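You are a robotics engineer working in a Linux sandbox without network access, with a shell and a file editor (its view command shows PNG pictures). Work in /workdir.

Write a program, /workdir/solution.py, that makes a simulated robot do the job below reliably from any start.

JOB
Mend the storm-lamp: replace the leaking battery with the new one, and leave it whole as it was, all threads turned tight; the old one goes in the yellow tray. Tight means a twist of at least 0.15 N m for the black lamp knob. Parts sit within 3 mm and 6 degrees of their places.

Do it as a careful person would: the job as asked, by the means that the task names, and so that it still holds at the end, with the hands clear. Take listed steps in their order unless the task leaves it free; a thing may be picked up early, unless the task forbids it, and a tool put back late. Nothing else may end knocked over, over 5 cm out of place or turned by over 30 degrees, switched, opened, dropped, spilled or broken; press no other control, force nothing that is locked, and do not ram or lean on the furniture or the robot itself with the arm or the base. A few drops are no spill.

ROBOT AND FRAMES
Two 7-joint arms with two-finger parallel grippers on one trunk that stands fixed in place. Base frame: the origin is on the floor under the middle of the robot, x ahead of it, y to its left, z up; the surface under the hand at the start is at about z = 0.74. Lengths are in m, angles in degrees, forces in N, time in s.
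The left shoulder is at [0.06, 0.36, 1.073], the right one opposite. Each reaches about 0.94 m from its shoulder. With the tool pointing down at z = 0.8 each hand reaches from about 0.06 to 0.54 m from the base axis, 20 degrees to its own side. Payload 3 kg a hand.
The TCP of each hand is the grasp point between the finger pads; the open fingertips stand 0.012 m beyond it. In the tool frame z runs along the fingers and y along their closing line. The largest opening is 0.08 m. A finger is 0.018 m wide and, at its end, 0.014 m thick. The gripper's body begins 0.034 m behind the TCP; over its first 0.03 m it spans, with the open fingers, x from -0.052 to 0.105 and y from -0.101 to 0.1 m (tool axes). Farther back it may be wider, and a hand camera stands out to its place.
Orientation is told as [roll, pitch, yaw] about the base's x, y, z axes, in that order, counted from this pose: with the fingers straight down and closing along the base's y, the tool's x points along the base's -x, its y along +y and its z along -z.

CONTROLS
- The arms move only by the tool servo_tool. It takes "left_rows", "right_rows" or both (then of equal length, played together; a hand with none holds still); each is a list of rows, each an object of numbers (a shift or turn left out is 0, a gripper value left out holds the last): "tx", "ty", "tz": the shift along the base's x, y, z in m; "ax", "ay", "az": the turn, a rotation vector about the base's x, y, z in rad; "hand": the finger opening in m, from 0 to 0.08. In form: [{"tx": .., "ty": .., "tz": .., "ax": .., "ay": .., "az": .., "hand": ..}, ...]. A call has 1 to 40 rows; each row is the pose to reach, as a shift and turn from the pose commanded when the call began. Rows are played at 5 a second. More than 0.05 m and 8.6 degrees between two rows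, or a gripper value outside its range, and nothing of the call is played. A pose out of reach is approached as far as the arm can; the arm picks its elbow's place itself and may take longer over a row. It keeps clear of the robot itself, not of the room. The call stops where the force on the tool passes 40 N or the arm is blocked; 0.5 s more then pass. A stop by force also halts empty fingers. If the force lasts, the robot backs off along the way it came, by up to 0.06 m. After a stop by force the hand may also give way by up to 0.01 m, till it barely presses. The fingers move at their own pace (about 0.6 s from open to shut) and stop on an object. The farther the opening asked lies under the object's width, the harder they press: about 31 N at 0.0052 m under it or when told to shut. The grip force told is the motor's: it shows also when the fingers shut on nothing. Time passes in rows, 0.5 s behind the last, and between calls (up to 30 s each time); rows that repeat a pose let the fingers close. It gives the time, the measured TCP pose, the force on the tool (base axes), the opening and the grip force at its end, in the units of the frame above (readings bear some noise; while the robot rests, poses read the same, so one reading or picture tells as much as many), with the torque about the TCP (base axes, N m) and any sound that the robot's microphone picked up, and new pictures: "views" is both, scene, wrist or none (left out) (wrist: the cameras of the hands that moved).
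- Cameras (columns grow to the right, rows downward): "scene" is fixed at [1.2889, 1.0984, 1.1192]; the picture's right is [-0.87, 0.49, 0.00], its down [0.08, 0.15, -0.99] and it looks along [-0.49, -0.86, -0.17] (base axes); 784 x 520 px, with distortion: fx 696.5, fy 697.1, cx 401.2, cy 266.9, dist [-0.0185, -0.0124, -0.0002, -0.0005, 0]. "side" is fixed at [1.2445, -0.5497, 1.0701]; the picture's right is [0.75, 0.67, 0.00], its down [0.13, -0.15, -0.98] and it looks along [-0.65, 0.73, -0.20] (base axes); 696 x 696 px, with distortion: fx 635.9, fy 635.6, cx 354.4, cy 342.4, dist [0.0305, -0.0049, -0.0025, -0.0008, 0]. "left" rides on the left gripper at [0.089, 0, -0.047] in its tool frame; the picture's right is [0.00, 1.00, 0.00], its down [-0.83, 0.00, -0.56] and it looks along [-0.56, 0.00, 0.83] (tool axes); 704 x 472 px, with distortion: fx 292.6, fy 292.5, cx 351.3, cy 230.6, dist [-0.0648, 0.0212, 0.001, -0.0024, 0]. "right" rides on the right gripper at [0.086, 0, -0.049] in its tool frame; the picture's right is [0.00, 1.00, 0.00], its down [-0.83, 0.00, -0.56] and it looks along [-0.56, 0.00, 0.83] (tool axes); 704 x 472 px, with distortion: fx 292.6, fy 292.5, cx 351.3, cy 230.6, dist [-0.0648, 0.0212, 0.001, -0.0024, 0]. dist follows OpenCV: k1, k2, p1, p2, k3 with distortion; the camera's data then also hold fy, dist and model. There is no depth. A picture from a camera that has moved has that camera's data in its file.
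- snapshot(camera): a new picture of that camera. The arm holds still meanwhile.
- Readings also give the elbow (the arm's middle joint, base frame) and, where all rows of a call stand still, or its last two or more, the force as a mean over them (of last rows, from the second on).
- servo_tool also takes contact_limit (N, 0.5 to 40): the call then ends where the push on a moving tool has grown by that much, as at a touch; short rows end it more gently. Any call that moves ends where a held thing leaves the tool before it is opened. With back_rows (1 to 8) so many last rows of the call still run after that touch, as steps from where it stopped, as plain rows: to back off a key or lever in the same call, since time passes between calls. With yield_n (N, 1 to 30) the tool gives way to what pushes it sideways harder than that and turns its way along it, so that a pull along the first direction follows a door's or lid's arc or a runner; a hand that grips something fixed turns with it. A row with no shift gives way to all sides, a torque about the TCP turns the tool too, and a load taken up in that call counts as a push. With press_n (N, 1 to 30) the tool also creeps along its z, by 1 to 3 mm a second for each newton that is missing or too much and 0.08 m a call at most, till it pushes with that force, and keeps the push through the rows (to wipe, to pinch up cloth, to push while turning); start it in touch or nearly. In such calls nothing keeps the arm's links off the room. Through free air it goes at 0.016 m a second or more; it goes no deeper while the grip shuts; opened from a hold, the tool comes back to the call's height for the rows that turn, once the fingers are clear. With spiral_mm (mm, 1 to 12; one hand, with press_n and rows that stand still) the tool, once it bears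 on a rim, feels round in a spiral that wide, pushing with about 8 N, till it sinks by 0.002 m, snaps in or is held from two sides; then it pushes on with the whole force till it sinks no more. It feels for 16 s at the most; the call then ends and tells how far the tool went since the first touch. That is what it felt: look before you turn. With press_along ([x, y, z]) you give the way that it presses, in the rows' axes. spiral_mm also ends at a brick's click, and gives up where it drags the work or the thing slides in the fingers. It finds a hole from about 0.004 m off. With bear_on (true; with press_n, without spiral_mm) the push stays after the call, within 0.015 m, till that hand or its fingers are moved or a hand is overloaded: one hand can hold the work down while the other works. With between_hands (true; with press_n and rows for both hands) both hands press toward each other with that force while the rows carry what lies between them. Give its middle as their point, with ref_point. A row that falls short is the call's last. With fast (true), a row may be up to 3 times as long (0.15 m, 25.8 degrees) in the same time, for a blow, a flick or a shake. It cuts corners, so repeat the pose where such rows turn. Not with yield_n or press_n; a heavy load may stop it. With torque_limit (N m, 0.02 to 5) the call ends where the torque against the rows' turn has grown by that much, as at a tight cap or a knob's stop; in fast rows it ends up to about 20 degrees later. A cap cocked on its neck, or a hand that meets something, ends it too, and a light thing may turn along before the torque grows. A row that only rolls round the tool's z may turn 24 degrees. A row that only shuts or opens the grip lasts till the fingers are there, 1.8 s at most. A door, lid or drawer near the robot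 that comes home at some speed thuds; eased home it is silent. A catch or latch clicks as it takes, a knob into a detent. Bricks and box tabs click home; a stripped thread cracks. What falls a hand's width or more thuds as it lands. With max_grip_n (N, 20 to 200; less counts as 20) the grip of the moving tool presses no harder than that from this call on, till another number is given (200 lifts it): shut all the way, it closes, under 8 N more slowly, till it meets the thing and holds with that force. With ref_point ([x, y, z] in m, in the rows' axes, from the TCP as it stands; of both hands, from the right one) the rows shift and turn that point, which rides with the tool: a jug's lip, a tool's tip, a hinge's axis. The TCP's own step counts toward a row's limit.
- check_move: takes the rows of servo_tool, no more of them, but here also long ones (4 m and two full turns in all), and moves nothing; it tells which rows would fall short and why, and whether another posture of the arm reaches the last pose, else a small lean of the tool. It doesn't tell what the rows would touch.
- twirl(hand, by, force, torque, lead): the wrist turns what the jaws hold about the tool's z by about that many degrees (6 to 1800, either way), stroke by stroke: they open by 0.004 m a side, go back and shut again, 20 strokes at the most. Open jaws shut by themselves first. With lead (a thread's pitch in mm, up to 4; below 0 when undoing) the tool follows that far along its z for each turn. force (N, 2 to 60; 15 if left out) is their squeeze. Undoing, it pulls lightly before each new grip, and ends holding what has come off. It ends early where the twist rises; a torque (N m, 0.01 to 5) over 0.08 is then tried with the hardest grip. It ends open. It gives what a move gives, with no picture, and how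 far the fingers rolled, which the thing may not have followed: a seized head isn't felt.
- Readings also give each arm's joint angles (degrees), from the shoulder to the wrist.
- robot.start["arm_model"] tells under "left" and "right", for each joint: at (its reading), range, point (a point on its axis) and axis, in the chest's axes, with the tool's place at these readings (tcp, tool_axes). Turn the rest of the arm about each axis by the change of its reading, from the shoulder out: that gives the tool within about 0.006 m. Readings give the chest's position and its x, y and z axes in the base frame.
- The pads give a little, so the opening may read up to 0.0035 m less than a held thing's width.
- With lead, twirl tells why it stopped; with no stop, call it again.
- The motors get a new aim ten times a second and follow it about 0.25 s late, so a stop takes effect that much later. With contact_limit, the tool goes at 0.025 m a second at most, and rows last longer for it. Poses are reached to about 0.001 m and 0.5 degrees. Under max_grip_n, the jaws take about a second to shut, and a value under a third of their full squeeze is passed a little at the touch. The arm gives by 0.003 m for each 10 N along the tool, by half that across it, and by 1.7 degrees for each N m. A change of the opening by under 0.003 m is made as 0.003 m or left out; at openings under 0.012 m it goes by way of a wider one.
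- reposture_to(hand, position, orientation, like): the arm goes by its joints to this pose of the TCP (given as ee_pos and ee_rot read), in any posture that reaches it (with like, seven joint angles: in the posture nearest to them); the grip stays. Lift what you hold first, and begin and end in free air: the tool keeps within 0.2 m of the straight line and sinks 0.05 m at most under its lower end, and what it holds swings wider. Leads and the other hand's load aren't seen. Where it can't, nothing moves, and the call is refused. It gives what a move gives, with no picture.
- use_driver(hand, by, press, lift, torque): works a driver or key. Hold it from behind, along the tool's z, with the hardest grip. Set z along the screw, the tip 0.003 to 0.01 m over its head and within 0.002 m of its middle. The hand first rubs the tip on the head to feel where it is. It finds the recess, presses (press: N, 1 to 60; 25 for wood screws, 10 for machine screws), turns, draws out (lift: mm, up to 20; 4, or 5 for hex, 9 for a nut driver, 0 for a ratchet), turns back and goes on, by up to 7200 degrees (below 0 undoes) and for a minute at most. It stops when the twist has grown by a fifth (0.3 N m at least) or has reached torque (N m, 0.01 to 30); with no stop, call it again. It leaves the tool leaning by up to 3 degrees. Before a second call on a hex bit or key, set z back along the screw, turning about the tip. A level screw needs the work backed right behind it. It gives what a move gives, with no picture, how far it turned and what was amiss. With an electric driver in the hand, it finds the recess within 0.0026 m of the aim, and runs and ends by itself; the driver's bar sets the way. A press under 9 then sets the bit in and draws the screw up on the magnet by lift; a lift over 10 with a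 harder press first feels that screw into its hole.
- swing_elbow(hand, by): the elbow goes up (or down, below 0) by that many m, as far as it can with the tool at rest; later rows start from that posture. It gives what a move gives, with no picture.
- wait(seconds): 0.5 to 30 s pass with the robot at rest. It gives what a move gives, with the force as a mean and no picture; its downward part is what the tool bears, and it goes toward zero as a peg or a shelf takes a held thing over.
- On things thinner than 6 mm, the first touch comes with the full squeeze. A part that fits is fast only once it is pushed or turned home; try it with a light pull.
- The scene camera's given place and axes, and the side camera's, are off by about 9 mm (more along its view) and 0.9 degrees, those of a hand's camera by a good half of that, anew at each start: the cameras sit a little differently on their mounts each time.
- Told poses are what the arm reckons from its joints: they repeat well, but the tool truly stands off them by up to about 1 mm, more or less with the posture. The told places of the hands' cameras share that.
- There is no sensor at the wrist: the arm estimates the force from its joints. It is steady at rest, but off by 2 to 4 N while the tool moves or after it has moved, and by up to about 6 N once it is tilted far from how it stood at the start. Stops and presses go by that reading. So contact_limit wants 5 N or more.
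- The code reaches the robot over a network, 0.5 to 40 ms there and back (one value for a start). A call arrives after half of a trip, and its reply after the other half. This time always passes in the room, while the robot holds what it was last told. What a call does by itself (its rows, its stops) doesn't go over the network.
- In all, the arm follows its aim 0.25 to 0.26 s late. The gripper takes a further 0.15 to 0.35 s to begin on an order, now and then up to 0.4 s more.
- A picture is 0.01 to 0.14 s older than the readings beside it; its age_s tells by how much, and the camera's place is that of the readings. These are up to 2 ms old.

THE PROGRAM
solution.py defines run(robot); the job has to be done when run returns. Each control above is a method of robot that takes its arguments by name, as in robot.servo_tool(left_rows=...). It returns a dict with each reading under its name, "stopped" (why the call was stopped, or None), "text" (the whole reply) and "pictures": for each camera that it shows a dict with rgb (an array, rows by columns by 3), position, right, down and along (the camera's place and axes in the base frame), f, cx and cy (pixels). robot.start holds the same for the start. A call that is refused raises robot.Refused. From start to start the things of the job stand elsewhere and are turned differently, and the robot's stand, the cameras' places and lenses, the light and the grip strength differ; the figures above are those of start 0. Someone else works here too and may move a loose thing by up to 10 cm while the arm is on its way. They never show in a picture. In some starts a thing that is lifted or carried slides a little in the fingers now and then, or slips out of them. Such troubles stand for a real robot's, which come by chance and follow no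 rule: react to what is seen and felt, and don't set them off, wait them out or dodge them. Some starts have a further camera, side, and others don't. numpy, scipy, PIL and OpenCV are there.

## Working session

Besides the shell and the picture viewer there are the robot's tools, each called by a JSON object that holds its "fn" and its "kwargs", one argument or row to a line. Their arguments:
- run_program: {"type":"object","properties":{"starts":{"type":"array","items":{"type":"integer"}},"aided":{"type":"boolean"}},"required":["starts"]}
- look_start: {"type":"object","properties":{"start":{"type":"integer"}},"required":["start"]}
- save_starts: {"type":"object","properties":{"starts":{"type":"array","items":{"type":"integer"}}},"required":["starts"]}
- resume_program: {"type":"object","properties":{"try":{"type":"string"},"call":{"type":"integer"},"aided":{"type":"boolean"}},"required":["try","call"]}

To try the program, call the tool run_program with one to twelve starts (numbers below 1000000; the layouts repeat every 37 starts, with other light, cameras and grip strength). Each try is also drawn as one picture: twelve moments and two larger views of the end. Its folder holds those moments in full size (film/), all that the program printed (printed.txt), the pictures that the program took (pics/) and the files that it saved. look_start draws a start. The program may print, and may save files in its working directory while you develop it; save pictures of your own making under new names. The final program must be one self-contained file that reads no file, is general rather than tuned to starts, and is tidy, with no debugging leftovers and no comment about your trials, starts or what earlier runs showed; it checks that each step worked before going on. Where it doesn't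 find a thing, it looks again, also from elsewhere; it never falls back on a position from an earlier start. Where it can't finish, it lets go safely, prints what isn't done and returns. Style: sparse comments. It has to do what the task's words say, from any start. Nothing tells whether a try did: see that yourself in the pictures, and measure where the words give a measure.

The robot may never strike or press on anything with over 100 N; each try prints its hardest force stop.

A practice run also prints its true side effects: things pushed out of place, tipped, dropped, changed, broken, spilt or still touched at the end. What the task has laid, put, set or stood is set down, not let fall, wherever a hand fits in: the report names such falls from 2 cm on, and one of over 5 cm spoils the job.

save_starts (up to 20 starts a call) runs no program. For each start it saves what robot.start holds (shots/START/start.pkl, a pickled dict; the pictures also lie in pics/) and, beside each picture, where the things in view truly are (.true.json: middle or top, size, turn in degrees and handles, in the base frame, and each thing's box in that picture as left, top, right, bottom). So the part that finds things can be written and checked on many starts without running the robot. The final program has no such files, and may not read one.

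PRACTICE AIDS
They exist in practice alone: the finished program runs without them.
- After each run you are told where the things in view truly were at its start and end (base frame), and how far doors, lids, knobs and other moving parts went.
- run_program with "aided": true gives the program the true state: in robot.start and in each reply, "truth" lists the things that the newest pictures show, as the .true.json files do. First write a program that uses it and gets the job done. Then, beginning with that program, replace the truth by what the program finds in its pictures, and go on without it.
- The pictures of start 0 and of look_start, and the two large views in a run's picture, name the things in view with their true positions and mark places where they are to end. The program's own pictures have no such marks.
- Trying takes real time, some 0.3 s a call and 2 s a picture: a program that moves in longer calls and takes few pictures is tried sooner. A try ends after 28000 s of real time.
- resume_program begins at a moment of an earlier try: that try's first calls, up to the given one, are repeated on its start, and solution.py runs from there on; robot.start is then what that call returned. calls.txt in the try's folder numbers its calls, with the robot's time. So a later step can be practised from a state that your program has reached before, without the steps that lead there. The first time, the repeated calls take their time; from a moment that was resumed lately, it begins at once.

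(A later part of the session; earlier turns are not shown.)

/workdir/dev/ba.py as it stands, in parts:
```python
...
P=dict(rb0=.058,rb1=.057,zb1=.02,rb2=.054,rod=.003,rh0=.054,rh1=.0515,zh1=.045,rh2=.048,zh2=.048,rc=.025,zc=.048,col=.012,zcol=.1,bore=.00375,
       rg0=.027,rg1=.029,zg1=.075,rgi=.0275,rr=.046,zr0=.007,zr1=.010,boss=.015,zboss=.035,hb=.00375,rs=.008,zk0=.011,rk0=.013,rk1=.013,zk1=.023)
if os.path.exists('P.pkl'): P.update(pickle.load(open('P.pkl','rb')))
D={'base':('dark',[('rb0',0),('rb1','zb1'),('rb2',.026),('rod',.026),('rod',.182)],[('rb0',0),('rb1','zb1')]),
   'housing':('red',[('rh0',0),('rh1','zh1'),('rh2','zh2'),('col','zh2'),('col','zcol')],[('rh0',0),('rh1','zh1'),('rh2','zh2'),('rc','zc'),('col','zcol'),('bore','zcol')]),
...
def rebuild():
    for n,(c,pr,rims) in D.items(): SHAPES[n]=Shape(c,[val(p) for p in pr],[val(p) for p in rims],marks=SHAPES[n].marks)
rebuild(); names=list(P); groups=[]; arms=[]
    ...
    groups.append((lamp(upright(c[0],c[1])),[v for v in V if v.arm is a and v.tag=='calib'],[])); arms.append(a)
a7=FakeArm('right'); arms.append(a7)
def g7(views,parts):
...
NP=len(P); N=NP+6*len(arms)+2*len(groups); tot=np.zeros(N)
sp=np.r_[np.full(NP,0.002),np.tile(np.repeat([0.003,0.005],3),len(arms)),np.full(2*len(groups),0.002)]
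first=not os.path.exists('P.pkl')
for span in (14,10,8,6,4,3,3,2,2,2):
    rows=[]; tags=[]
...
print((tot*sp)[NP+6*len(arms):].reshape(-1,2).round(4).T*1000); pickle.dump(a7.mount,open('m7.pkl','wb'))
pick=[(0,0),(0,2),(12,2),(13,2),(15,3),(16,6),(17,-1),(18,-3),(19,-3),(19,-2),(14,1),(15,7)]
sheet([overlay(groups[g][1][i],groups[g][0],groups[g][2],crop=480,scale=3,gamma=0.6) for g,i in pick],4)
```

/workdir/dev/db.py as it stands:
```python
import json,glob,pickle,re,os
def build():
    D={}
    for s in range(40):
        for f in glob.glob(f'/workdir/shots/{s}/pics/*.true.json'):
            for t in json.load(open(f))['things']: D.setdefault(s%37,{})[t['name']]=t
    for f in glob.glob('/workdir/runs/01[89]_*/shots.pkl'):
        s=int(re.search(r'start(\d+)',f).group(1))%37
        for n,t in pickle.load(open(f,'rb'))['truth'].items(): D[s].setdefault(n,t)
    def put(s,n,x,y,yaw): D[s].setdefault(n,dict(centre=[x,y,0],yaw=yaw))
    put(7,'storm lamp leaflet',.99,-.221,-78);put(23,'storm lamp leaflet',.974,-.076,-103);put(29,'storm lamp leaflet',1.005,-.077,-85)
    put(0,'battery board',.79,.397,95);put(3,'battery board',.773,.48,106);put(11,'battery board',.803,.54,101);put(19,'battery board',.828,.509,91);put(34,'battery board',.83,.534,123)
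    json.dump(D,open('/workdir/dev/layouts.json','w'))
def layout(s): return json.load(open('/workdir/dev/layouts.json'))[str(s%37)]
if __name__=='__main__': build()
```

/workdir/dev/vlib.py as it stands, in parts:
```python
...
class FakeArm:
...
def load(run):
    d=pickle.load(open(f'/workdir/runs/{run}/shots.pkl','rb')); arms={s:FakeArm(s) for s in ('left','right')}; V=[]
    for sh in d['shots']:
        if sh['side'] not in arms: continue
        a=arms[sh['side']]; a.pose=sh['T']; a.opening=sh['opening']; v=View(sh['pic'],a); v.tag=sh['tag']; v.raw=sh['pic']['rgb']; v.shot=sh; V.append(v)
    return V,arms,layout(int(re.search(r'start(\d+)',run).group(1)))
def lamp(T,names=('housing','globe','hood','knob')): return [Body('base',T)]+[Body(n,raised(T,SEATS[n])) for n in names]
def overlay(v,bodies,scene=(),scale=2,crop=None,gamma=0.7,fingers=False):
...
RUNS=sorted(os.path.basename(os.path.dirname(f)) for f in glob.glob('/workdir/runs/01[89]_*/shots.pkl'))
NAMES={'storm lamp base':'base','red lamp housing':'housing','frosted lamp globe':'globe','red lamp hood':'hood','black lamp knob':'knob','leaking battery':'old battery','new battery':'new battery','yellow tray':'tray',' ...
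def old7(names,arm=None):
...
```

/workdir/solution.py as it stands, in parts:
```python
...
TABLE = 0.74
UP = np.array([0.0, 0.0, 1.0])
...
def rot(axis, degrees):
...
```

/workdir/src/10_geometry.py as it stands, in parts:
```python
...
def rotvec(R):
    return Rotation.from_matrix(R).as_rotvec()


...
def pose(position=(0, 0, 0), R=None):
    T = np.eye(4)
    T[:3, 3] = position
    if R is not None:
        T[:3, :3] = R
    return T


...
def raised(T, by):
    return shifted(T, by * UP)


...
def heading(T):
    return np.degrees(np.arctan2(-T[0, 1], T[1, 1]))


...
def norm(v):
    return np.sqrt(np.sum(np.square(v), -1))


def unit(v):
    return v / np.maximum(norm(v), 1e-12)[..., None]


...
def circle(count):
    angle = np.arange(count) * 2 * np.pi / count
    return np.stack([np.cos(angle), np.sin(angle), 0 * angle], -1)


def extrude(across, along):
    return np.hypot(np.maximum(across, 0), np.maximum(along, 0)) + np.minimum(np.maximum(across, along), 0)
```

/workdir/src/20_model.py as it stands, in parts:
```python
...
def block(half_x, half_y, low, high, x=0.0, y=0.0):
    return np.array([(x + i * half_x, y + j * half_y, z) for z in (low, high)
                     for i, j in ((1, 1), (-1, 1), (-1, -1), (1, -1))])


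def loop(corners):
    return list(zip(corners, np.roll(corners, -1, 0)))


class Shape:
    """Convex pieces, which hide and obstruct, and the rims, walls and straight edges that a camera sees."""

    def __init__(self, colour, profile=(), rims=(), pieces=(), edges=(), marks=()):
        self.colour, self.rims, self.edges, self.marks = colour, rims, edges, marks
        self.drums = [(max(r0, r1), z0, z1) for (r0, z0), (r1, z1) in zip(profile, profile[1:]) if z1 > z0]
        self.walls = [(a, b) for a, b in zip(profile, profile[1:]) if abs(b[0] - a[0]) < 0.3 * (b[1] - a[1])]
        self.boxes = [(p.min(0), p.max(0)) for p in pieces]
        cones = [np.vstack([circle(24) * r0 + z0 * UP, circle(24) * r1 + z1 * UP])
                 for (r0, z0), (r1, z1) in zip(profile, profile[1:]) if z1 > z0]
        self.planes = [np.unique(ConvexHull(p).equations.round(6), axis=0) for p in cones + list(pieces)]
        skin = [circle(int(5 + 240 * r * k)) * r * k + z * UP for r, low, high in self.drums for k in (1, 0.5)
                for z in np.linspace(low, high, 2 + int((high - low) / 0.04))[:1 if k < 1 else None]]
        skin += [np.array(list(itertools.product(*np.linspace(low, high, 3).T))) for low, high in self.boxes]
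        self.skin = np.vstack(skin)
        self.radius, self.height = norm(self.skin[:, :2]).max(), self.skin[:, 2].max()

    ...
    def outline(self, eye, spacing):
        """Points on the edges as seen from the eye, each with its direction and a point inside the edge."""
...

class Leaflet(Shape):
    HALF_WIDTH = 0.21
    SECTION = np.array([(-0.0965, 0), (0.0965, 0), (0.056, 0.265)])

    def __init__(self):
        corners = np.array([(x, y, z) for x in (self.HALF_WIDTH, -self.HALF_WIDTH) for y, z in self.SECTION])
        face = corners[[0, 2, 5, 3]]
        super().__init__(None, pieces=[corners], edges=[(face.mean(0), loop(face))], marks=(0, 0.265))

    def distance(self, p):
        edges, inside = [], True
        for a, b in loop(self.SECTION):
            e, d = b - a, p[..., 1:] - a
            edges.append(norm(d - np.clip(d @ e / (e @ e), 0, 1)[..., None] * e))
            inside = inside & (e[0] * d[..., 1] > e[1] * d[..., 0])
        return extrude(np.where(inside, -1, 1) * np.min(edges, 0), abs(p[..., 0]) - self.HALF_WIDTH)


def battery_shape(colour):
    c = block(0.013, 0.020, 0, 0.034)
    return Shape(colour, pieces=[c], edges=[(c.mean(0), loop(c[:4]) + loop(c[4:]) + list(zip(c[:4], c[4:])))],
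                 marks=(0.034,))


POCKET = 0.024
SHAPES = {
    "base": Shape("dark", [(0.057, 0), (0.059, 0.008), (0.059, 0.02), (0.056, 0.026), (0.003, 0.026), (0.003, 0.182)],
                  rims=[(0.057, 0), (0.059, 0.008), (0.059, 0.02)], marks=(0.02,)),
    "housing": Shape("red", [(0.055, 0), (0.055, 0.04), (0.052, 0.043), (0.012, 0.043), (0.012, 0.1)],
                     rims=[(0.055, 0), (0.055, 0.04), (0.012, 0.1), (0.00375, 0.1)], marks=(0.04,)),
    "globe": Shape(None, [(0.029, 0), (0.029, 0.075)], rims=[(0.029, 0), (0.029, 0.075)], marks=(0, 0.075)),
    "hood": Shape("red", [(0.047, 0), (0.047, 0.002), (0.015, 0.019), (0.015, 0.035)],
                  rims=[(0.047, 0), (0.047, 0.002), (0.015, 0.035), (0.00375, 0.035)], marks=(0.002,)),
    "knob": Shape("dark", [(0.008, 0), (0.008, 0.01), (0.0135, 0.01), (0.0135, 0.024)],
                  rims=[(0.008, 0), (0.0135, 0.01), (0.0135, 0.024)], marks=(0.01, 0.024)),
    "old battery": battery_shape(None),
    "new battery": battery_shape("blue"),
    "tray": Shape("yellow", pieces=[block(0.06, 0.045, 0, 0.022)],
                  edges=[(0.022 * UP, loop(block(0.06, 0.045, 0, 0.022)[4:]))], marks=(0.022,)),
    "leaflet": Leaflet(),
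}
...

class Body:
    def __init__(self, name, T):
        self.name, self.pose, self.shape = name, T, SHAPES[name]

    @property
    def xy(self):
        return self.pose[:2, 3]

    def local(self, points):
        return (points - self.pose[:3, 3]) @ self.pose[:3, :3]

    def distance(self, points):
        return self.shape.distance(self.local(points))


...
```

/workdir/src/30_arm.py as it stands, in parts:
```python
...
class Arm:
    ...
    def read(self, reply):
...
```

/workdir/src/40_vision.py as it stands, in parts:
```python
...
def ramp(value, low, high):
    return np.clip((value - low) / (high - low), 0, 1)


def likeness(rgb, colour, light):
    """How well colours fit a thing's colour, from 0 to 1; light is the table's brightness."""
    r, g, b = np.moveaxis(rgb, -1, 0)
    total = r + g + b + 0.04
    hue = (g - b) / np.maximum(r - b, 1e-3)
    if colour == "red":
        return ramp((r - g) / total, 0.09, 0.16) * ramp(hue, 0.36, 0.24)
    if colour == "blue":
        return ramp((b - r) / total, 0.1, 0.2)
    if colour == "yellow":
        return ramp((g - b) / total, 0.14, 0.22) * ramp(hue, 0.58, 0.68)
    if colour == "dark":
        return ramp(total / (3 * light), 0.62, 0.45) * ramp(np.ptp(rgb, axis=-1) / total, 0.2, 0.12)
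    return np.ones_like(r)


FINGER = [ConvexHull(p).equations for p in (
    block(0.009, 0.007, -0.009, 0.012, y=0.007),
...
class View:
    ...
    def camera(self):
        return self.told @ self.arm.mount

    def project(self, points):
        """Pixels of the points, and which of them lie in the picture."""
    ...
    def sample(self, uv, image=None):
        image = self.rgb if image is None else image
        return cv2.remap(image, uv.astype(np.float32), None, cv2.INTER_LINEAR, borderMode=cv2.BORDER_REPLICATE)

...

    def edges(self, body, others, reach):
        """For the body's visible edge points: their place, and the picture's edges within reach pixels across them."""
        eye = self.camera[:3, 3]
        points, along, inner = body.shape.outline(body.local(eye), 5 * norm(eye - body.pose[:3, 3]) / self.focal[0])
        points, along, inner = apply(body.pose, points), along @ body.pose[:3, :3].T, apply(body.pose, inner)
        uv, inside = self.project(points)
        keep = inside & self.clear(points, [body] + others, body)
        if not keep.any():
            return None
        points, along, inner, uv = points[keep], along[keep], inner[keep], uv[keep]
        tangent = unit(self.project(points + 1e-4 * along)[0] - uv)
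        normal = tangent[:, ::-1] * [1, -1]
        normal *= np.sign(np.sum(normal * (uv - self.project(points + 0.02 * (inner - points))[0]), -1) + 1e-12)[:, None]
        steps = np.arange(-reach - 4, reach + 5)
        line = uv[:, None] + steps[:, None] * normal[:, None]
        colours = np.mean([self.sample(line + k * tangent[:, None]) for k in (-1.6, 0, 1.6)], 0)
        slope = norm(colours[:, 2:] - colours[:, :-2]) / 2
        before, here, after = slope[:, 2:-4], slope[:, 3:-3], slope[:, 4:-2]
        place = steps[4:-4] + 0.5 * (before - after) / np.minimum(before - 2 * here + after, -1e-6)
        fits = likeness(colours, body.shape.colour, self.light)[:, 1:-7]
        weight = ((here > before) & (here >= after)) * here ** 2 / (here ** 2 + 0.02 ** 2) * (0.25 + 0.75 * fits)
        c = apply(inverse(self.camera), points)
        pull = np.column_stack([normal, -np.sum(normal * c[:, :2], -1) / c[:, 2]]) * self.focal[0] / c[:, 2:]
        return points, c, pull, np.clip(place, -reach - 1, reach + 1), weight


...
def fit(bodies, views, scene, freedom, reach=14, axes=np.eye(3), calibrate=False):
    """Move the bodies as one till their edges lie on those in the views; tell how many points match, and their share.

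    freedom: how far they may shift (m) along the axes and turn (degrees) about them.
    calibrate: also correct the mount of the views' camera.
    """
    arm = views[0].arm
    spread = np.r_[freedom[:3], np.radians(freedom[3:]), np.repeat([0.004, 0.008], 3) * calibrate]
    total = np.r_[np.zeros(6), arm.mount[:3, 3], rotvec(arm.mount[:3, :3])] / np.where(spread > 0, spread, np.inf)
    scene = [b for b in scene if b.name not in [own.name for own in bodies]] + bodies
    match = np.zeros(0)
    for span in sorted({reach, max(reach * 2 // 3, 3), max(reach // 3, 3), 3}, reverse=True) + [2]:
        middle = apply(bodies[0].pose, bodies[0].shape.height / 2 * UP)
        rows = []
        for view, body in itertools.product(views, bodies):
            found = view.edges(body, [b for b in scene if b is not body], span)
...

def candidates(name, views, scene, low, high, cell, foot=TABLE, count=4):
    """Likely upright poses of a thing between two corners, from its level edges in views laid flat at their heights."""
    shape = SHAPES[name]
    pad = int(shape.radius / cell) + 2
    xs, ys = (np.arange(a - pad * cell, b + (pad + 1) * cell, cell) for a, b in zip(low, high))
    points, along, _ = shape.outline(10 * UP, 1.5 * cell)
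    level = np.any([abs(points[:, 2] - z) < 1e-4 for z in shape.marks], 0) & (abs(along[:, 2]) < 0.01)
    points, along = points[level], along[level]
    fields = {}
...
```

```bash
cd /workdir && python - <<'E'
import re
s=open('src/20_model.py').read()
s=s.replace('''    def __init__(self, colour, profile=(), rims=(), pieces=(), edges=(), marks=()):
        self.colour, self.rims, self.edges, self.marks = colour, rims, edges, marks''','''    def __init__(self, colour, profile=(), rims=(), pieces=(), edges=(), marks=(), core=0.0, spots=()):
        self.colour, self.core = colour, core
        self.rims, self.edges, self.marks, self.spots = rims, edges, marks, spots''')
open('src/20_model.py','w').write(s)
s=open('src/40_vision.py').read()
s=s.replace('''        fits = likeness(colours, body.shape.colour, self.light)[:, 1:-7]
''','''        fits = likeness(colours, body.shape.colour, self.light)[:, 1:-7]
        fits[norm(body.local(points)[:, :2]) < body.shape.core] = 1
''')
open('src/40_vision.py','w').write(s)
s=open('dev/ba.py').read()
s=s.replace("""if os.path.exists('P.pkl'): P.update(pickle.load(open('P.pkl','rb')))""","""if os.path.exists('P.pkl'): P.update(pickle.load(open('P.pkl','rb')))
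if 'rl' not in P: P.update(rl=.051,zl=.032,zb2=.021,rb3=.0585,rb2=.054,zrod=.182)""")
s=s.replace("""[('rb0',0),('rb1','zb1'),('rb2',.026),('rod',.026),('rod',.182)],[('rb0',0),('rb1','zb1')])""","""[('rb0',0),('rb1','zb1'),('rb3','zb2'),('rb2',.026),('rod',.026),('rod','zrod')],[('rb0',0),('rb1','zb1'),('rb3','zb2'),('rl','zl'),('rod','zrod')])""")
s=s.replace("marks=SHAPES[n].marks)","marks=SHAPES[n].marks,core=dict(base=.005,housing=.027,hood=.005).get(n,0))")
s=s.replace("for span in (14,10,8,6,4,3,3,2,2,2):","for span in (8,6,4,3,3,2,2,2):")
s=s.replace("a7=FakeArm('right'); arms.append(a7)","a7=FakeArm('right'); a7.mount=pickle.load(open('m7.pkl','rb')); arms.append(a7)")
s=s.replace("for span in (8,6,4,3,3,2,2,2):","""for B,V,sc in groups[:len(RUNS)]:
    for k in range(2): fit(B,V,[],(.02,.02,0,0,0,0),24 if k==0 else 8,calibrate=True)
for i,a in enumerate(arms): tot[NP+6*i:NP+6*i+6]=np.r_[a.mount[:3,3],rotvec(a.mount[:3,:3])]/sp[NP+6*i:NP+6*i+6]
for span in (8,6,4,3,3,2,2,2):""")
s=s.replace("np.tile(np.repeat([0.003,0.005],3),len(arms))","np.tile([.004,.004,.009,.007,.007,.007],len(arms))")
s=s.replace("pick=[(0,0),(0,2),(12,2),(13,2),(15,3),(16,6),(17,-1),(18,-3),(19,-3),(19,-2),(14,1),(15,7)]","pick=[(15,0),(15,2),(15,4),(15,7),(15,8),(16,5),(16,4),(17,-1),(18,-3),(18,7),(19,-3),(14,1)]")
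open('dev/ba.py','w').write(s)
E
cd dev && cp P.pkl P_old.pkl && time python ba.py
```

```text
{'rb0': 56.38, 'rb1': 57.31, 'zb1': 2.89, 'rb2': 54.0, 'rod': 2.83, 'rh0': 54.99, 'rh1': 54.71, 'zh1': 37.19, 'rh2': 54.71, 'zh2': 37.19, 'rc': 25.41, 'zc': 41.43, 'col': 12.04, 'zcol': 99.87, 'bore': 3.64, 'rg0': 29.37, 'rg1': 27.94, 'zg1': 74.39, 'rgi': 27.86, 'rr': 47.02, 'zr0': 9.28, 'zr1': 9.28, 'boss': 14.89, 'zboss': 34.46, 'hb': 3.43, 'rs': 9.01, 'zk0': 12.48, 'rk0': 13.8, 'rk1': 13.82, 'zk1': 22.36, 'rl': 47.17, 'zl': 32.91, 'zb2': 18.13, 'rb3': 58.68, 'zrod': 181.36}
{np.str_("(('rr', 'zr0'),)"): (5702, 0.91), np.str_("(('rr', 'zr1'),)"): (5702, 0.91), np.str_("(('boss', 'zboss'),)"): (1270, 0.74), np.str_("(('rk0', 'zk0'),)"): (1079, 0.73), np.str_("(('rk1', 'zk1'),)"): (2031, 0.74), np.str_("(('rh0', 0),)"): (1477, 0.94), np.str_("(('rh1', 'zh1'),)"): (2532, 0.89), np.str_("(('rh2', 'zh2'),)"): (2532, 0.89), np.str_("(('rh0', 0), ('rh1', 'zh1'))"): (211, 0.91), np.str_("(('rr', 'zr0'), ('rr', 'zr1'))"): (108, 0.98), np.str_("(('boss', 0.02), ('boss', 'zboss'))"): (236, 0.68), np.str_("(('rk0', 'zk0'), ('rk1', 'zk1'))"): (190, 0.96), np.str_("(('rg0', 0),)"): (671, 0.52), np.str_("(('rs', 0), ('rs', 'zk0'))"): (14, 0.59), np.str_("(('rod', 'zrod'),)"): (127, 0.6), np.str_("(('rg1', 'zg1'),)"): (550, 0.57), np.str_("(('rgi', 'zg1'),)"): (550, 0.57), np.str_("(('rg0', 0), ('rg1', 'zg1'))"): (202, 0.67), np.str_("(('rod', 0.026), ('rod', 'zrod'))"): (296, 0.83), np.str_("(('rc', 'zc'),)"): (297, 0.71), np.str_("(('col', 'zcol'),)"): (127, 0.86), np.str_("(('bore', 'zcol'),)"): (61, 0.85), np.str_("(('col', 'zh2'), ('col', 'zcol'))"): (87, 0.81), np.str_("(('rb3', 'zb2'),)"): (305, 0.6), np.str_("(('rl', 'zl'),)"): (279, 0.76), np.str_("(('rb0', 0),)"): (129, 0.46), np.str_("(('rb1',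 'zb1'),)"): (133, 0.53), np.str_("(('rb0', 0), ('rb1', 'zb1'))"): (8, 0.67), np.str_("(('rb1', 'zb1'), ('rb3', 'zb2'))"): (23, 0.52), np.str_("(('hb', 'zboss'),)"): (80, 0.9), np.str_("(('rs', 0),)"): (43, 0.8)}
[-3.1   1.14  6.34] [-0.68 -0.1  -0.39]
[ 3.67  0.43 20.94] [-0.25  0.41  0.18]
[-3.36  1.31  5.45] [-0.14  0.42 -0.14]
[ 5.84  2.43 -9.87] [-0.09 -0.04 -0.41]
[-0.88  0.13  1.72] [-0.05 -0.59  0.1 ]
[1.78 5.53 2.53] [0.21 0.78 0.21]
[-3.57  1.02  4.04] [-0.34 -0.02  0.69]
[-0.31  1.41 -7.29] [-0.24  0.07 -0.16]
[ 2.47 -4.84 -7.45] [0.14 0.33 0.82]
[ 0.39 -2.51  1.58] [-0.    0.48  0.16]
[ 3.14  6.08 -1.16] [0.42 0.43 0.13]
[ 0.85 -2.95 -7.49] [0.18 0.09 0.59]
[[ 0.   0.   0.  -0.   0.   0.   0.  -0.   0.   0.   0.   0.4  0.6  0.9  0.8  0.9  0.5 -1.   0.   1.1]
 [-0.  -0.   0.   0.  -0.  -0.  -0.  -0.  -0.  -0.  -0.  -0.2  0.7  0.4  0.4  0.   0.7 -0.6  0.2  0.4]]
real	0m22.784s
user	0m24.131s
sys	0m0.695s
```

View /workdir/dev/m.png

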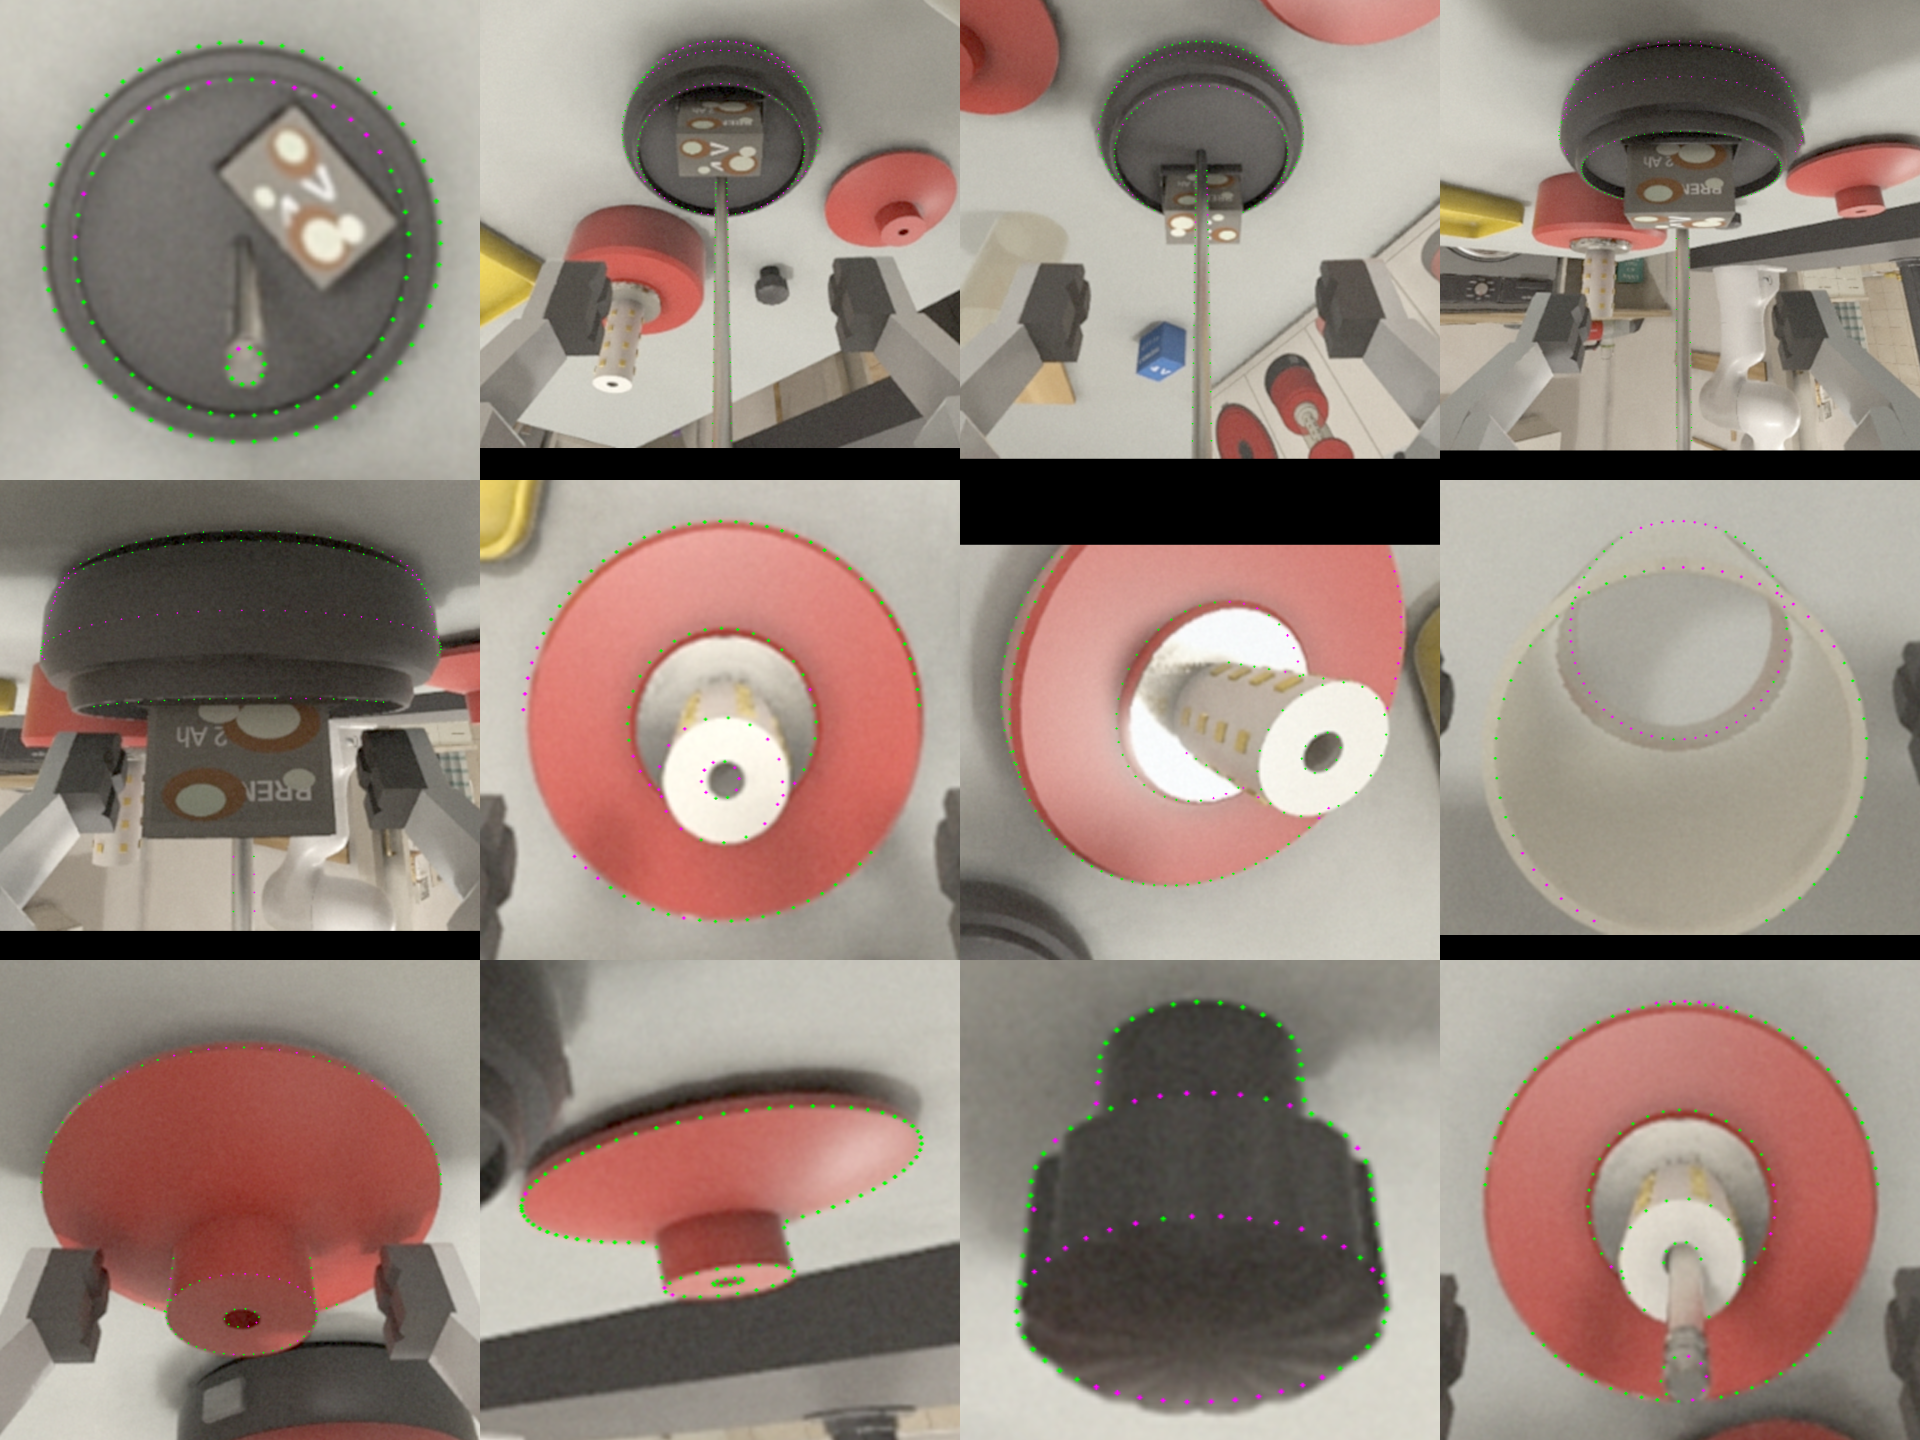

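```bash
cd /workdir && python - <<'E'
s=open('src/20_model.py').read()
a=s.index('class Leaflet(Shape):'); b=s.index('class Body:')
s=s[:a]+'''class Leaflet(Shape):
    HALF_WIDTH = 0.21
    SECTION = np.array([(-0.0965, 0), (0.0965, 0), (0.056, 0.265)])
    RED_PRINT = [(-0.154, 0.04), (0.054, 0.04), (0.13, 0.04), (0.184, 0.04), (-0.051, 0.018), (-0.154, 0.097),
                 (0.054, 0.097), (0.157, 0.097), (0.054, 0.19), (0.157, 0.175)]

    def __init__(self):
        corners = np.array([(x, y, z) for x in (self.HALF_WIDTH, -self.HALF_WIDTH) for y, z in self.SECTION])
        face = corners[[0, 2, 5, 3]]
        foot, slope = self.SECTION[0], unit(self.SECTION[2] - self.SECTION[0])
        disc = np.array([(0.157 + x, *(foot + (0.065 + y) * slope)) for x, y, _ in 0.047 * circle(16)])
        super().__init__(None, pieces=[corners], edges=[(face.mean(0), loop(face)), (disc.mean(0), loop(disc))],
                         marks=(0, 0.265), spots=[(x, *(foot + up * slope)) for x, up in self.RED_PRINT])

    def distance(self, p):
        edges, inside = [], True
        for a, b in loop(self.SECTION):
            e, d = b - a, p[..., 1:] - a
            edges.append(norm(d - np.clip(d @ e / (e @ e), 0, 1)[..., None] * e))
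            inside = inside & (e[0] * d[..., 1] > e[1] * d[..., 0])
        return extrude(np.where(inside, -1, 1) * np.min(edges, 0), abs(p[..., 0]) - self.HALF_WIDTH)


def box_shape(colour, half_x, half_y, height):
    c = block(half_x, half_y, 0, height)
    return Shape(colour, pieces=[c], edges=[(c.mean(0), loop(c[:4]) + loop(c[4:]) + list(zip(c[:4], c[4:])))],
                 marks=(height,))


def tray_shape(half_x, half_y, height):
    walls = [block(0.002, half_y, 0, height, x=side * (half_x - 0.002)) for side in (1, -1)]
    walls += [block(half_x, 0.002, 0, height, y=side * (half_y - 0.002)) for side in (1, -1)]
    return Shape("yellow", pieces=walls + [block(half_x, half_y, 0, TRAY_FLOOR)],
                 edges=[(height * UP, loop(block(half_x, half_y, 0, height)[4:]))], marks=(height,))


ROD_TOP = 0.182
TRAY_FLOOR = 0.004
SHAPES = {
    "base": Shape("dark", [(0.0565, 0), (0.0573, 0.003), (0.0587, 0.018), (0.054, 0.026), (0.003, 0.026), (0.003, ROD_TOP)],
                  rims=[(0.0573, 0.003), (0.0587, 0.018), (0.0472, 0.033), (0.003, ROD_TOP)], marks=(0.018,), core=0.005),
    "housing": Shape("red", [(0.055, 0), (0.0547, 0.0372), (0.051, 0.0415), (0.012, 0.0415), (0.012, 0.1)],
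                     rims=[(0.055, 0), (0.0547, 0.0372), (0.0254, 0.0415), (0.012, 0.1), (0.0036, 0.1)],
                     marks=(0.0372,), core=0.027),
    "globe": Shape(None, [(0.029, 0), (0.029, 0.075)],
                   rims=[(0.029, 0), (0.0275, 0), (0.029, 0.075), (0.0275, 0.075)], marks=(0, 0.075)),
    "hood": Shape("red", [(0.025, 0), (0.025, 0.007), (0.047, 0.007), (0.047, 0.0093), (0.0149, 0.02), (0.0149, 0.0346)],
                  rims=[(0.047, 0.0093), (0.0149, 0.0346), (0.0034, 0.0346)], marks=(0.0093,), core=0.005),
    "knob": Shape("dark", [(0.009, 0), (0.009, 0.0125), (0.0138, 0.0125), (0.0138, 0.0224), (0.004, 0.025)],
                  rims=[(0.009, 0), (0.0138, 0.0125), (0.0138, 0.0224)], marks=(0.0125, 0.0224)),
    "old battery": box_shape(None, 0.013, 0.02, 0.034),
    "new battery": box_shape("blue", 0.013, 0.02, 0.034),
    "board": box_shape("wood", 0.06, 0.04, 0.008),
    "tray": tray_shape(0.06, 0.045, 0.022),
    "leaflet": Leaflet(),
}
# Where each part sits in the whole lamp, from the foot of the base.
SEATS = {"housing": pose(0.026 * UP), "globe": pose(0.068 * UP), "hood": pose(0.136 * UP), "knob": pose(0.171 * UP)}
POCKET = pose((0.024, 0, 0.026))


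'''+s[b:]
open('src/20_model.py','w').write(s)

s=open('src/40_vision.py').read()
s=s.replace('''    if colour == "dark":''','''    if colour == "wood":
        return ramp((r - b) / total, 0.09, 0.14) * ramp((r - b) / total, 0.36, 0.3) * ramp(hue, 0.4, 0.5)
    if colour == "dark":''')
a=s.index('def candidates(')
s=s[:a]+'''def level_grid(low, high, cell, z):
    xs, ys = (np.arange(a, b + cell / 2, cell) for a, b in zip(low, high))
    return np.stack(np.meshgrid(xs, ys, [z], indexing="ij"), -1)[:, :, 0]


def candidates(name, views, scene, low, high, cell, foot=TABLE, count=4):
    """Likely upright poses of a thing between two corners, from its level edges and red spots in flattened views."""
    shape = SHAPES[name]
    pad = int(shape.radius / cell) + 2
    grid = level_grid(np.subtract(low, pad * cell), np.add(high, pad * cell), cell, foot)
    points, along, _ = shape.outline(10 * UP, 1.5 * cell)
    template = []
    for z in shape.marks:
        field = 0
        for view in views:
            flat, seen = view.flatten(grid + z * UP, shape.colour, scene)
            slope = np.gradient(flat, axis=0) + 1j * np.gradient(flat, axis=1)
            field = field + seen * (slope ** 2).sum(-1) / ((abs(slope) ** 2).sum(-1) + 0.025 ** 2)
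        field = ndimage.gaussian_filter(field, 0.8)
        template += [(p, -field * (t[0] - 1j * t[1]) ** 2, 2) for p, t in zip(points, along)
                     if abs(p[2] - z) < 1e-4 and abs(t[2]) < 0.01]
    for p in np.array(shape.spots):
        reds = [view.flatten(grid + p[2] * UP, "red", scene) for view in views]
        template.append((p, 20 * ndimage.gaussian_filter(sum(flat[..., 0] * seen for flat, seen in reds), 0.8), 0))
    yaws = [0] if shape.rims else np.arange(0, 360 if shape.spots else 180, np.clip(90 * cell / shape.radius, 3, 12))
    scores = np.zeros((len(yaws), grid.shape[0] - 2 * pad, grid.shape[1] - 2 * pad))
    for (score, yaw), (p, field, folds) in itertools.product(zip(scores, yaws), template):
        i, j = pad + np.round((rot("z", yaw) @ p)[:2] / cell).astype(int)
        score += (field[i:i + score.shape[0], j:j + score.shape[1]] * np.exp(-1j * folds * np.radians(yaw))).real
    peaks = np.argwhere((scores == ndimage.maximum_filter(scores, 5, mode=("wrap", "nearest", "nearest"))) & (scores > 0))
    peaks = peaks[np.argsort(-scores[tuple(peaks.T)])[:count]]
    return [pose(grid[i + pad, j + pad], rot("z", yaws[k])) for k, i, j in peaks]
'''
s=s.replace('''    def edges(self, body, others, reach):''','''    def unobstructed(self, plane, scene):
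        """For a level grid: where the line of sight runs down to the table without meeting anything known."""
        eye, coarse = self.camera[:3, 3], plane[1::3, 1::3]
        ends = eye + (coarse - eye) * (eye[2] - TABLE) / np.maximum(eye[2] - coarse[..., 2:], 0.01)
        clear = np.pad(self.clear(ends, scene).repeat(3, 0).repeat(3, 1), (0, 1), mode="edge")
        return clear[:plane.shape[0], :plane.shape[1]] & self.project(plane)[1]

    def flatten(self, plane, colour, scene):
        """The picture, or its likeness to a colour, laid on a level grid; and where that is in plain sight."""
        image = 0.3 * likeness(self.rgb, colour, self.light) if colour else self.rgb
        blur = 0.5 * norm(plane[1, 0] - plane[0, 0]) * self.focal[0] / max(self.camera[2, 3] - plane[0, 0, 2], 0.08)
        flat = self.sample(self.project(plane)[0], cv2.GaussianBlur(image.astype(np.float32), (0, 0), blur))
        return np.atleast_3d(flat), self.unobstructed(plane, scene)

    def edges(self, body, others, reach):''')
s=s.replace("np.repeat([0.004, 0.008], 3) * calibrate]","MOUNT_SPREAD * calibrate]")
s=s.replace('''FINGER = [''','''MOUNT_SPREAD = np.array([0.004, 0.004, 0.009, 0.008, 0.008, 0.008])
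FINGER = [''')
open('src/40_vision.py','w').write(s)
s=open('dev/vlib.py').read()
s=s.replace("Body(n,raised(T,SEATS[n]))","Body(n,T@SEATS[n])").replace("'storm lamp leaflet':'leaflet'}","'storm lamp leaflet':'leaflet','battery board':'board'}")
open('dev/vlib.py','w').write(s)
E
cd dev; cat > v1.py <<'E'
from vlib import *
def show(res,t,mod=360): return [(((B[0].xy-t['centre'][:2])*1000).round().tolist(),round((heading(B[0].pose)-t['yaw']+mod/2)%mod-mod/2),round(q[0]),round(float(q[1]),2)) for q,B in res]
for run in RUNS:
    V,arms,th=load(run); S=[v for v in V if v.tag!='calib']; t0=time.time()
    C=candidates('hood',S,[],(0.35,-0.6),(1.05,0.7),0.005,TABLE+.136,3); res=[]
    for T in C:
        B=lamp(raised(T,-.136)); q=fit(B,S,[],(.02,.02,0,0,0,0),8); res.append((q,B))
    print(run,'lamp',show(res,th['storm lamp base'],1),round(time.time()-t0,1))
    L=max(res,key=lambda r:r[0][0])[1]
    for n,tn,cell,fr,mod in (('leaflet','storm lamp leaflet',.008,12,360),('tray','yellow tray',.005,8,180),('new battery','new battery',.004,6,180),('board','battery board',.005,8,180)):
        t1=time.time(); C=candidates(n,S,L,(0.3,-0.6),(1.15,0.7),cell,count=3); res=[]
        for T in C:
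            B=[Body(n,T)]; q=fit(B,S,L,(.02,.02,0.004*(n=='new battery'),0,0,5),fr); res.append((q,B))
        print('    ',n,show(res,th[tn],mod) if tn in th else [r[0] for r in res],round(time.time()-t1,1)); L=L+max(res,key=lambda r:r[0][0])[1]
E
python v1.py
```

```text
018_start5 lamp [([-3.0, 6.0], 0, 300, 0.41), ([-101.0, 37.0], 0, 89, 0.1), ([-118.0, -180.0], 0, 56, 0.06)] 0.9
     leaflet [([-3.0, 11.0], -1, 235, 0.7), ([-127.0, -220.0], -177, 135, 0.25), ([-127.0, -158.0], -177, 134, 0.25)] 3.0
     tray [([-8.0, 8.0], 1, 94, 0.59), ([-21.0, -9.0], -88, 56, 0.35), ([9.0, -6.0], 88, 52, 0.33)] 0.6
     new battery [([2.0, 3.0], 4, 30, 0.53), ([-12.0, 16.0], 67, 24, 0.33), ([-1.0, 5.0], -90, 26, 0.46)] 0.6
     board [([-3.0, 9.0], -1, 102, 0.66), ([29.0, -547.0], -52, 48, 0.27), ([332.0, -354.0], 26, 14, 0.07)] 0.7
019_start111 lamp [([-1.0, -5.0], 0, 345, 0.39), ([-76.0, 35.0], 0, 71, 0.08), ([-59.0, -98.0], 0, 49, 0.05)] 0.8
     leaflet [([-8.0, -14.0], 1, 212, 0.47), ([-7.0, -80.0], 0, 208, 0.44), ([-19.0, 82.0], -1, 160, 0.38)] 2.9
     tray [([-6.0, -7.0], 0, 134, 0.56), ([7.0, -16.0], 90, 81, 0.34), ([-81.0, 17.0], -1, 59, 0.22)] 0.6
     new battery [([-13.0, -6.0], -6, 39, 0.41), ([-14.0, -1.0], 89, 29, 0.32), ([6.0, -4.0], 88, 39, 0.41)] 0.6
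     board [([-5.0, -6.0], 1, 136, 0.62), ([-22.0, -29.0], -87, 73, 0.27), ([-27.0, 13.0], 90, 70, 0.29)] 0.6
019_start114 lamp [([-1.0, -5.0], 0, 365, 0.49), ([-32.0, 86.0], 0, 54, 0.06), ([-87.0, 34.0], 0, 101, 0.1)] 0.8
     leaflet [([-2.0, -0.0], 0, 246, 0.62), ([-1.0, 67.0], 2, 171, 0.46), ([-3.0, -106.0], 1, 172, 0.43)] 2.7
     tray [([-4.0, -7.0], 0, 119, 0.7), ([14.0, -11.0], -90, 64, 0.39), ([-17.0, -19.0], 90, 61, 0.35)] 0.5
     new battery [([1.0, 5.0], 15, 33, 0.55), ([-0.0, -7.0], -89, 27, 0.41), ([24.0, 17.0], 7, 20, 0.3)] 0.6
     board [([-1.0, 2.0], 0, 160, 0.86), ([355.0, -418.0], -18, 32, 0.17), ([356.0, -368.0], -17, 30, 0.17)] 0.6
019_start118 lamp [([2.0, -4.0], 0, 324, 0.33), ([344.0, -147.0], 0, 97, 0.15), ([195.0, -193.0], 0, 95, 0.12)] 0.8
     leaflet [([0.0, -6.0], -2, 357, 0.67), ([-21.0, 103.0], -1, 334, 0.58), ([16.0, -89.0], -1, 195, 0.41)] 2.8
     tray [([-3.0, 10.0], 0, 106, 0.49), ([-20.0, -2.0], -90, 74, 0.33), ([10.0, -6.0], -89, 74, 0.35)] 0.5
     new battery [([-1.0, 0.0], -86, 36, 0.35), ([3.0, -5.0], 5, 74, 0.74), ([-6.0, 13.0], 84, 34, 0.33)] 0.6
     board [([-6.0, 1.0], -1, 151, 0.54), ([-0.0, 614.0], -51, 50, 0.37), ([87.0, 605.0], -51, 20, 0.1)] 0.6
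019_start122 lamp [([2.0, 6.0], 0, 522, 0.64), ([-55.0, -74.0], 0, 51, 0.06), ([-84.0, 33.0], 0, 114, 0.12)] 0.8
     leaflet [([2.0, 2.0], 1, 368, 0.71), ([-15.0, -87.0], 3, 235, 0.46), ([18.0, 94.0], 0, 232, 0.46)] 2.7
     tray [([-1.0, 10.0], 2, 134, 0.69), ([-12.0, -8.0], -89, 76, 0.38), ([19.0, 0.0], -89, 76, 0.39)] 0.6
     new battery [([1.0, 9.0], 1, 86, 0.77), ([-0.0, 14.0], 85, 48, 0.44), ([-7.0, -2.0], 85, 50, 0.45)] 0.6
     board [([0.0, 9.0], 0, 195, 0.77), ([-14.0, -18.0], -89, 76, 0.3), ([24.0, -10.0], -90, 106, 0.43)] 0.6
019_start124 lamp [([-7.0, -6.0], 0, 411, 0.39), ([-65.0, -80.0], 0, 87, 0.07), ([-82.0, 80.0], 0, 92, 0.09)] 0.8
     leaflet [([-10.0, -5.0], -1, 262, 0.54), ([-11.0, -112.0], -2, 233, 0.46), ([-10.0, -86.0], 3, 214, 0.43)] 2.8
     tray [([-10.0, 5.0], 0, 150, 0.65), ([6.0, 10.0], -88, 77, 0.34), ([-25.0, 4.0], -90, 85, 0.36)] 0.6
     new battery [([-7.0, -7.0], -8, 55, 0.59), ([-11.0, -13.0], -86, 39, 0.45), ([-24.0, -35.0], -86, 9, 0.1)] 0.6
     board [([-7.0, -7.0], 0, 210, 0.71), ([-75.0, -47.0], -1, 28, 0.09), ([21.0, -15.0], 89, 97, 0.34)] 0.7
019_start130 lamp [([1.0, 3.0], 0, 435, 0.52), ([-89.0, 27.0], 0, 78, 0.09), ([-114.0, 36.0], 0, 55, 0.06)] 0.8
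     leaflet [([-1.0, 2.0], 1, 343, 0.69), ([-7.0, 70.0], 1, 251, 0.53), ([8.0, -109.0], 1, 288, 0.55)] 2.7
     tray [([-5.0, 2.0], 0, 126, 0.6), ([-19.0, -17.0], -90, 69, 0.32), ([14.0, -5.0], 89, 75, 0.37)] 0.5
     new battery [([1.0, 4.0], 4, 56, 0.77), ([11.0, 6.0], -87, 39, 0.54), ([-27.0, 15.0], 9, 24, 0.27)] 0.6
     board [([-4.0, 4.0], 1, 190, 0.73), ([-24.0, -16.0], -89, 87, 0.33), ([-26.0, 24.0], 89, 49, 0.2)] 0.6
019_start134 lamp [([-2.0, 0.0], 0, 511, 0.48), ([363.0, 26.0], 0, 103, 0.16), ([-21.0, 84.0], 0, 75, 0.07)] 0.8
     leaflet [([-3.0, -3.0], -1, 409, 0.73), ([-31.0, -112.0], -2, 252, 0.44), ([21.0, 101.0], 0, 284, 0.54)] 2.8
     tray [([-3.0, -0.0], 1, 142, 0.58), ([77.0, -6.0], -1, 37, 0.16), ([-19.0, -14.0], 90, 107, 0.42)] 0.6
     new battery [([1.0, -2.0], 2, 75, 0.78), ([-6.0, -10.0], 89, 38, 0.37), ([26.0, 1.0], 2, 17, 0.19)] 0.6
     board [([-4.0, -0.0], -1, 174, 0.74), ([-19.0, 563.0], 14, 62, 0.4), ([75.0, -29.0], 0, 30, 0.1)] 0.6
019_start137 lamp [([1.0, 5.0], 0, 397, 0.47), ([-68.0, 67.0], 0, 76, 0.07), ([-70.0, -56.0], 0, 57, 0.06)] 0.8
     leaflet [([7.0, -11.0], 1, 249, 0.52), ([13.0, 70.0], 2, 159, 0.36), ([-3.0, -86.0], 4, 192, 0.37)] 2.9
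     tray [([-1.0, 4.0], -1, 146, 0.74), ([4.0, -17.0], 88, 91, 0.46), ([12.0, -5.0], 90, 84, 0.44)] 0.6
     new battery [([-0.0, -5.0], -4, 62, 0.56), ([-14.0, -13.0], -9, 34, 0.29), ([1.0, 9.0], -8, 44, 0.4)] 0.6
     board [([3.0, -7.0], 0, 184, 0.64), ([-82.0, -12.0], 1, 24, 0.08), ([24.0, -25.0], -89, 98, 0.36)] 0.7
019_start140 lamp [([3.0, -5.0], 0, 507, 0.55), ([-32.0, 71.0], 0, 62, 0.06), ([309.0, -65.0], 0, 75, 0.12)] 0.8
     leaflet [([10.0, -1.0], 0, 325, 0.66), ([20.0, -114.0], 0, 211, 0.46), ([2.0, 95.0], 0, 263, 0.52)] 2.9
     tray [([3.0, -8.0], 0, 132, 0.63), ([-8.0, 8.0], 87, 70, 0.34), ([72.0, -43.0], 0, 52, 0.27)] 0.6
     new battery [([2.0, -6.0], 0, 80, 0.66), ([-7.0, 18.0], -2, 25, 0.2), ([-7.0, -2.0], -90, 47, 0.4)] 0.6
     board [([2.0, -6.0], 0, 236, 0.82), ([23.0, 13.0], -90, 114, 0.43), ([-77.0, -12.0], 0, 34, 0.1)] 0.7
019_start145 lamp [([-5.0, -6.0], 0, 434, 0.49), ([-94.0, 17.0], 0, 72, 0.08), ([-120.0, 22.0], 0, 80, 0.09)] 0.8
     leaflet [([-4.0, -1.0], 0, 279, 0.58), ([-28.0, -96.0], 0, 240, 0.47), ([12.0, 72.0], 0, 197, 0.46)] 2.8
     tray [(np.float64(122.97832131720202), np.float64(0.6339088727690826)), (np.float64(73.6287435198511), np.float64(0.3958534597841457)), (np.float64(73.41998661683162), np.float64(0.37269028739508436))] 0.6
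     new battery [([-5.0, -13.0], 90, 28, 0.28), ([-4.0, -8.0], -3, 51, 0.51), ([-8.0, -40.0], 78, 14, 0.13)] 0.6
     board [([-6.0, -6.0], 0, 158, 0.65), ([23.0, -14.0], -90, 84, 0.4), ([-69.0, -56.0], 2, 23, 0.09)] 0.7
```

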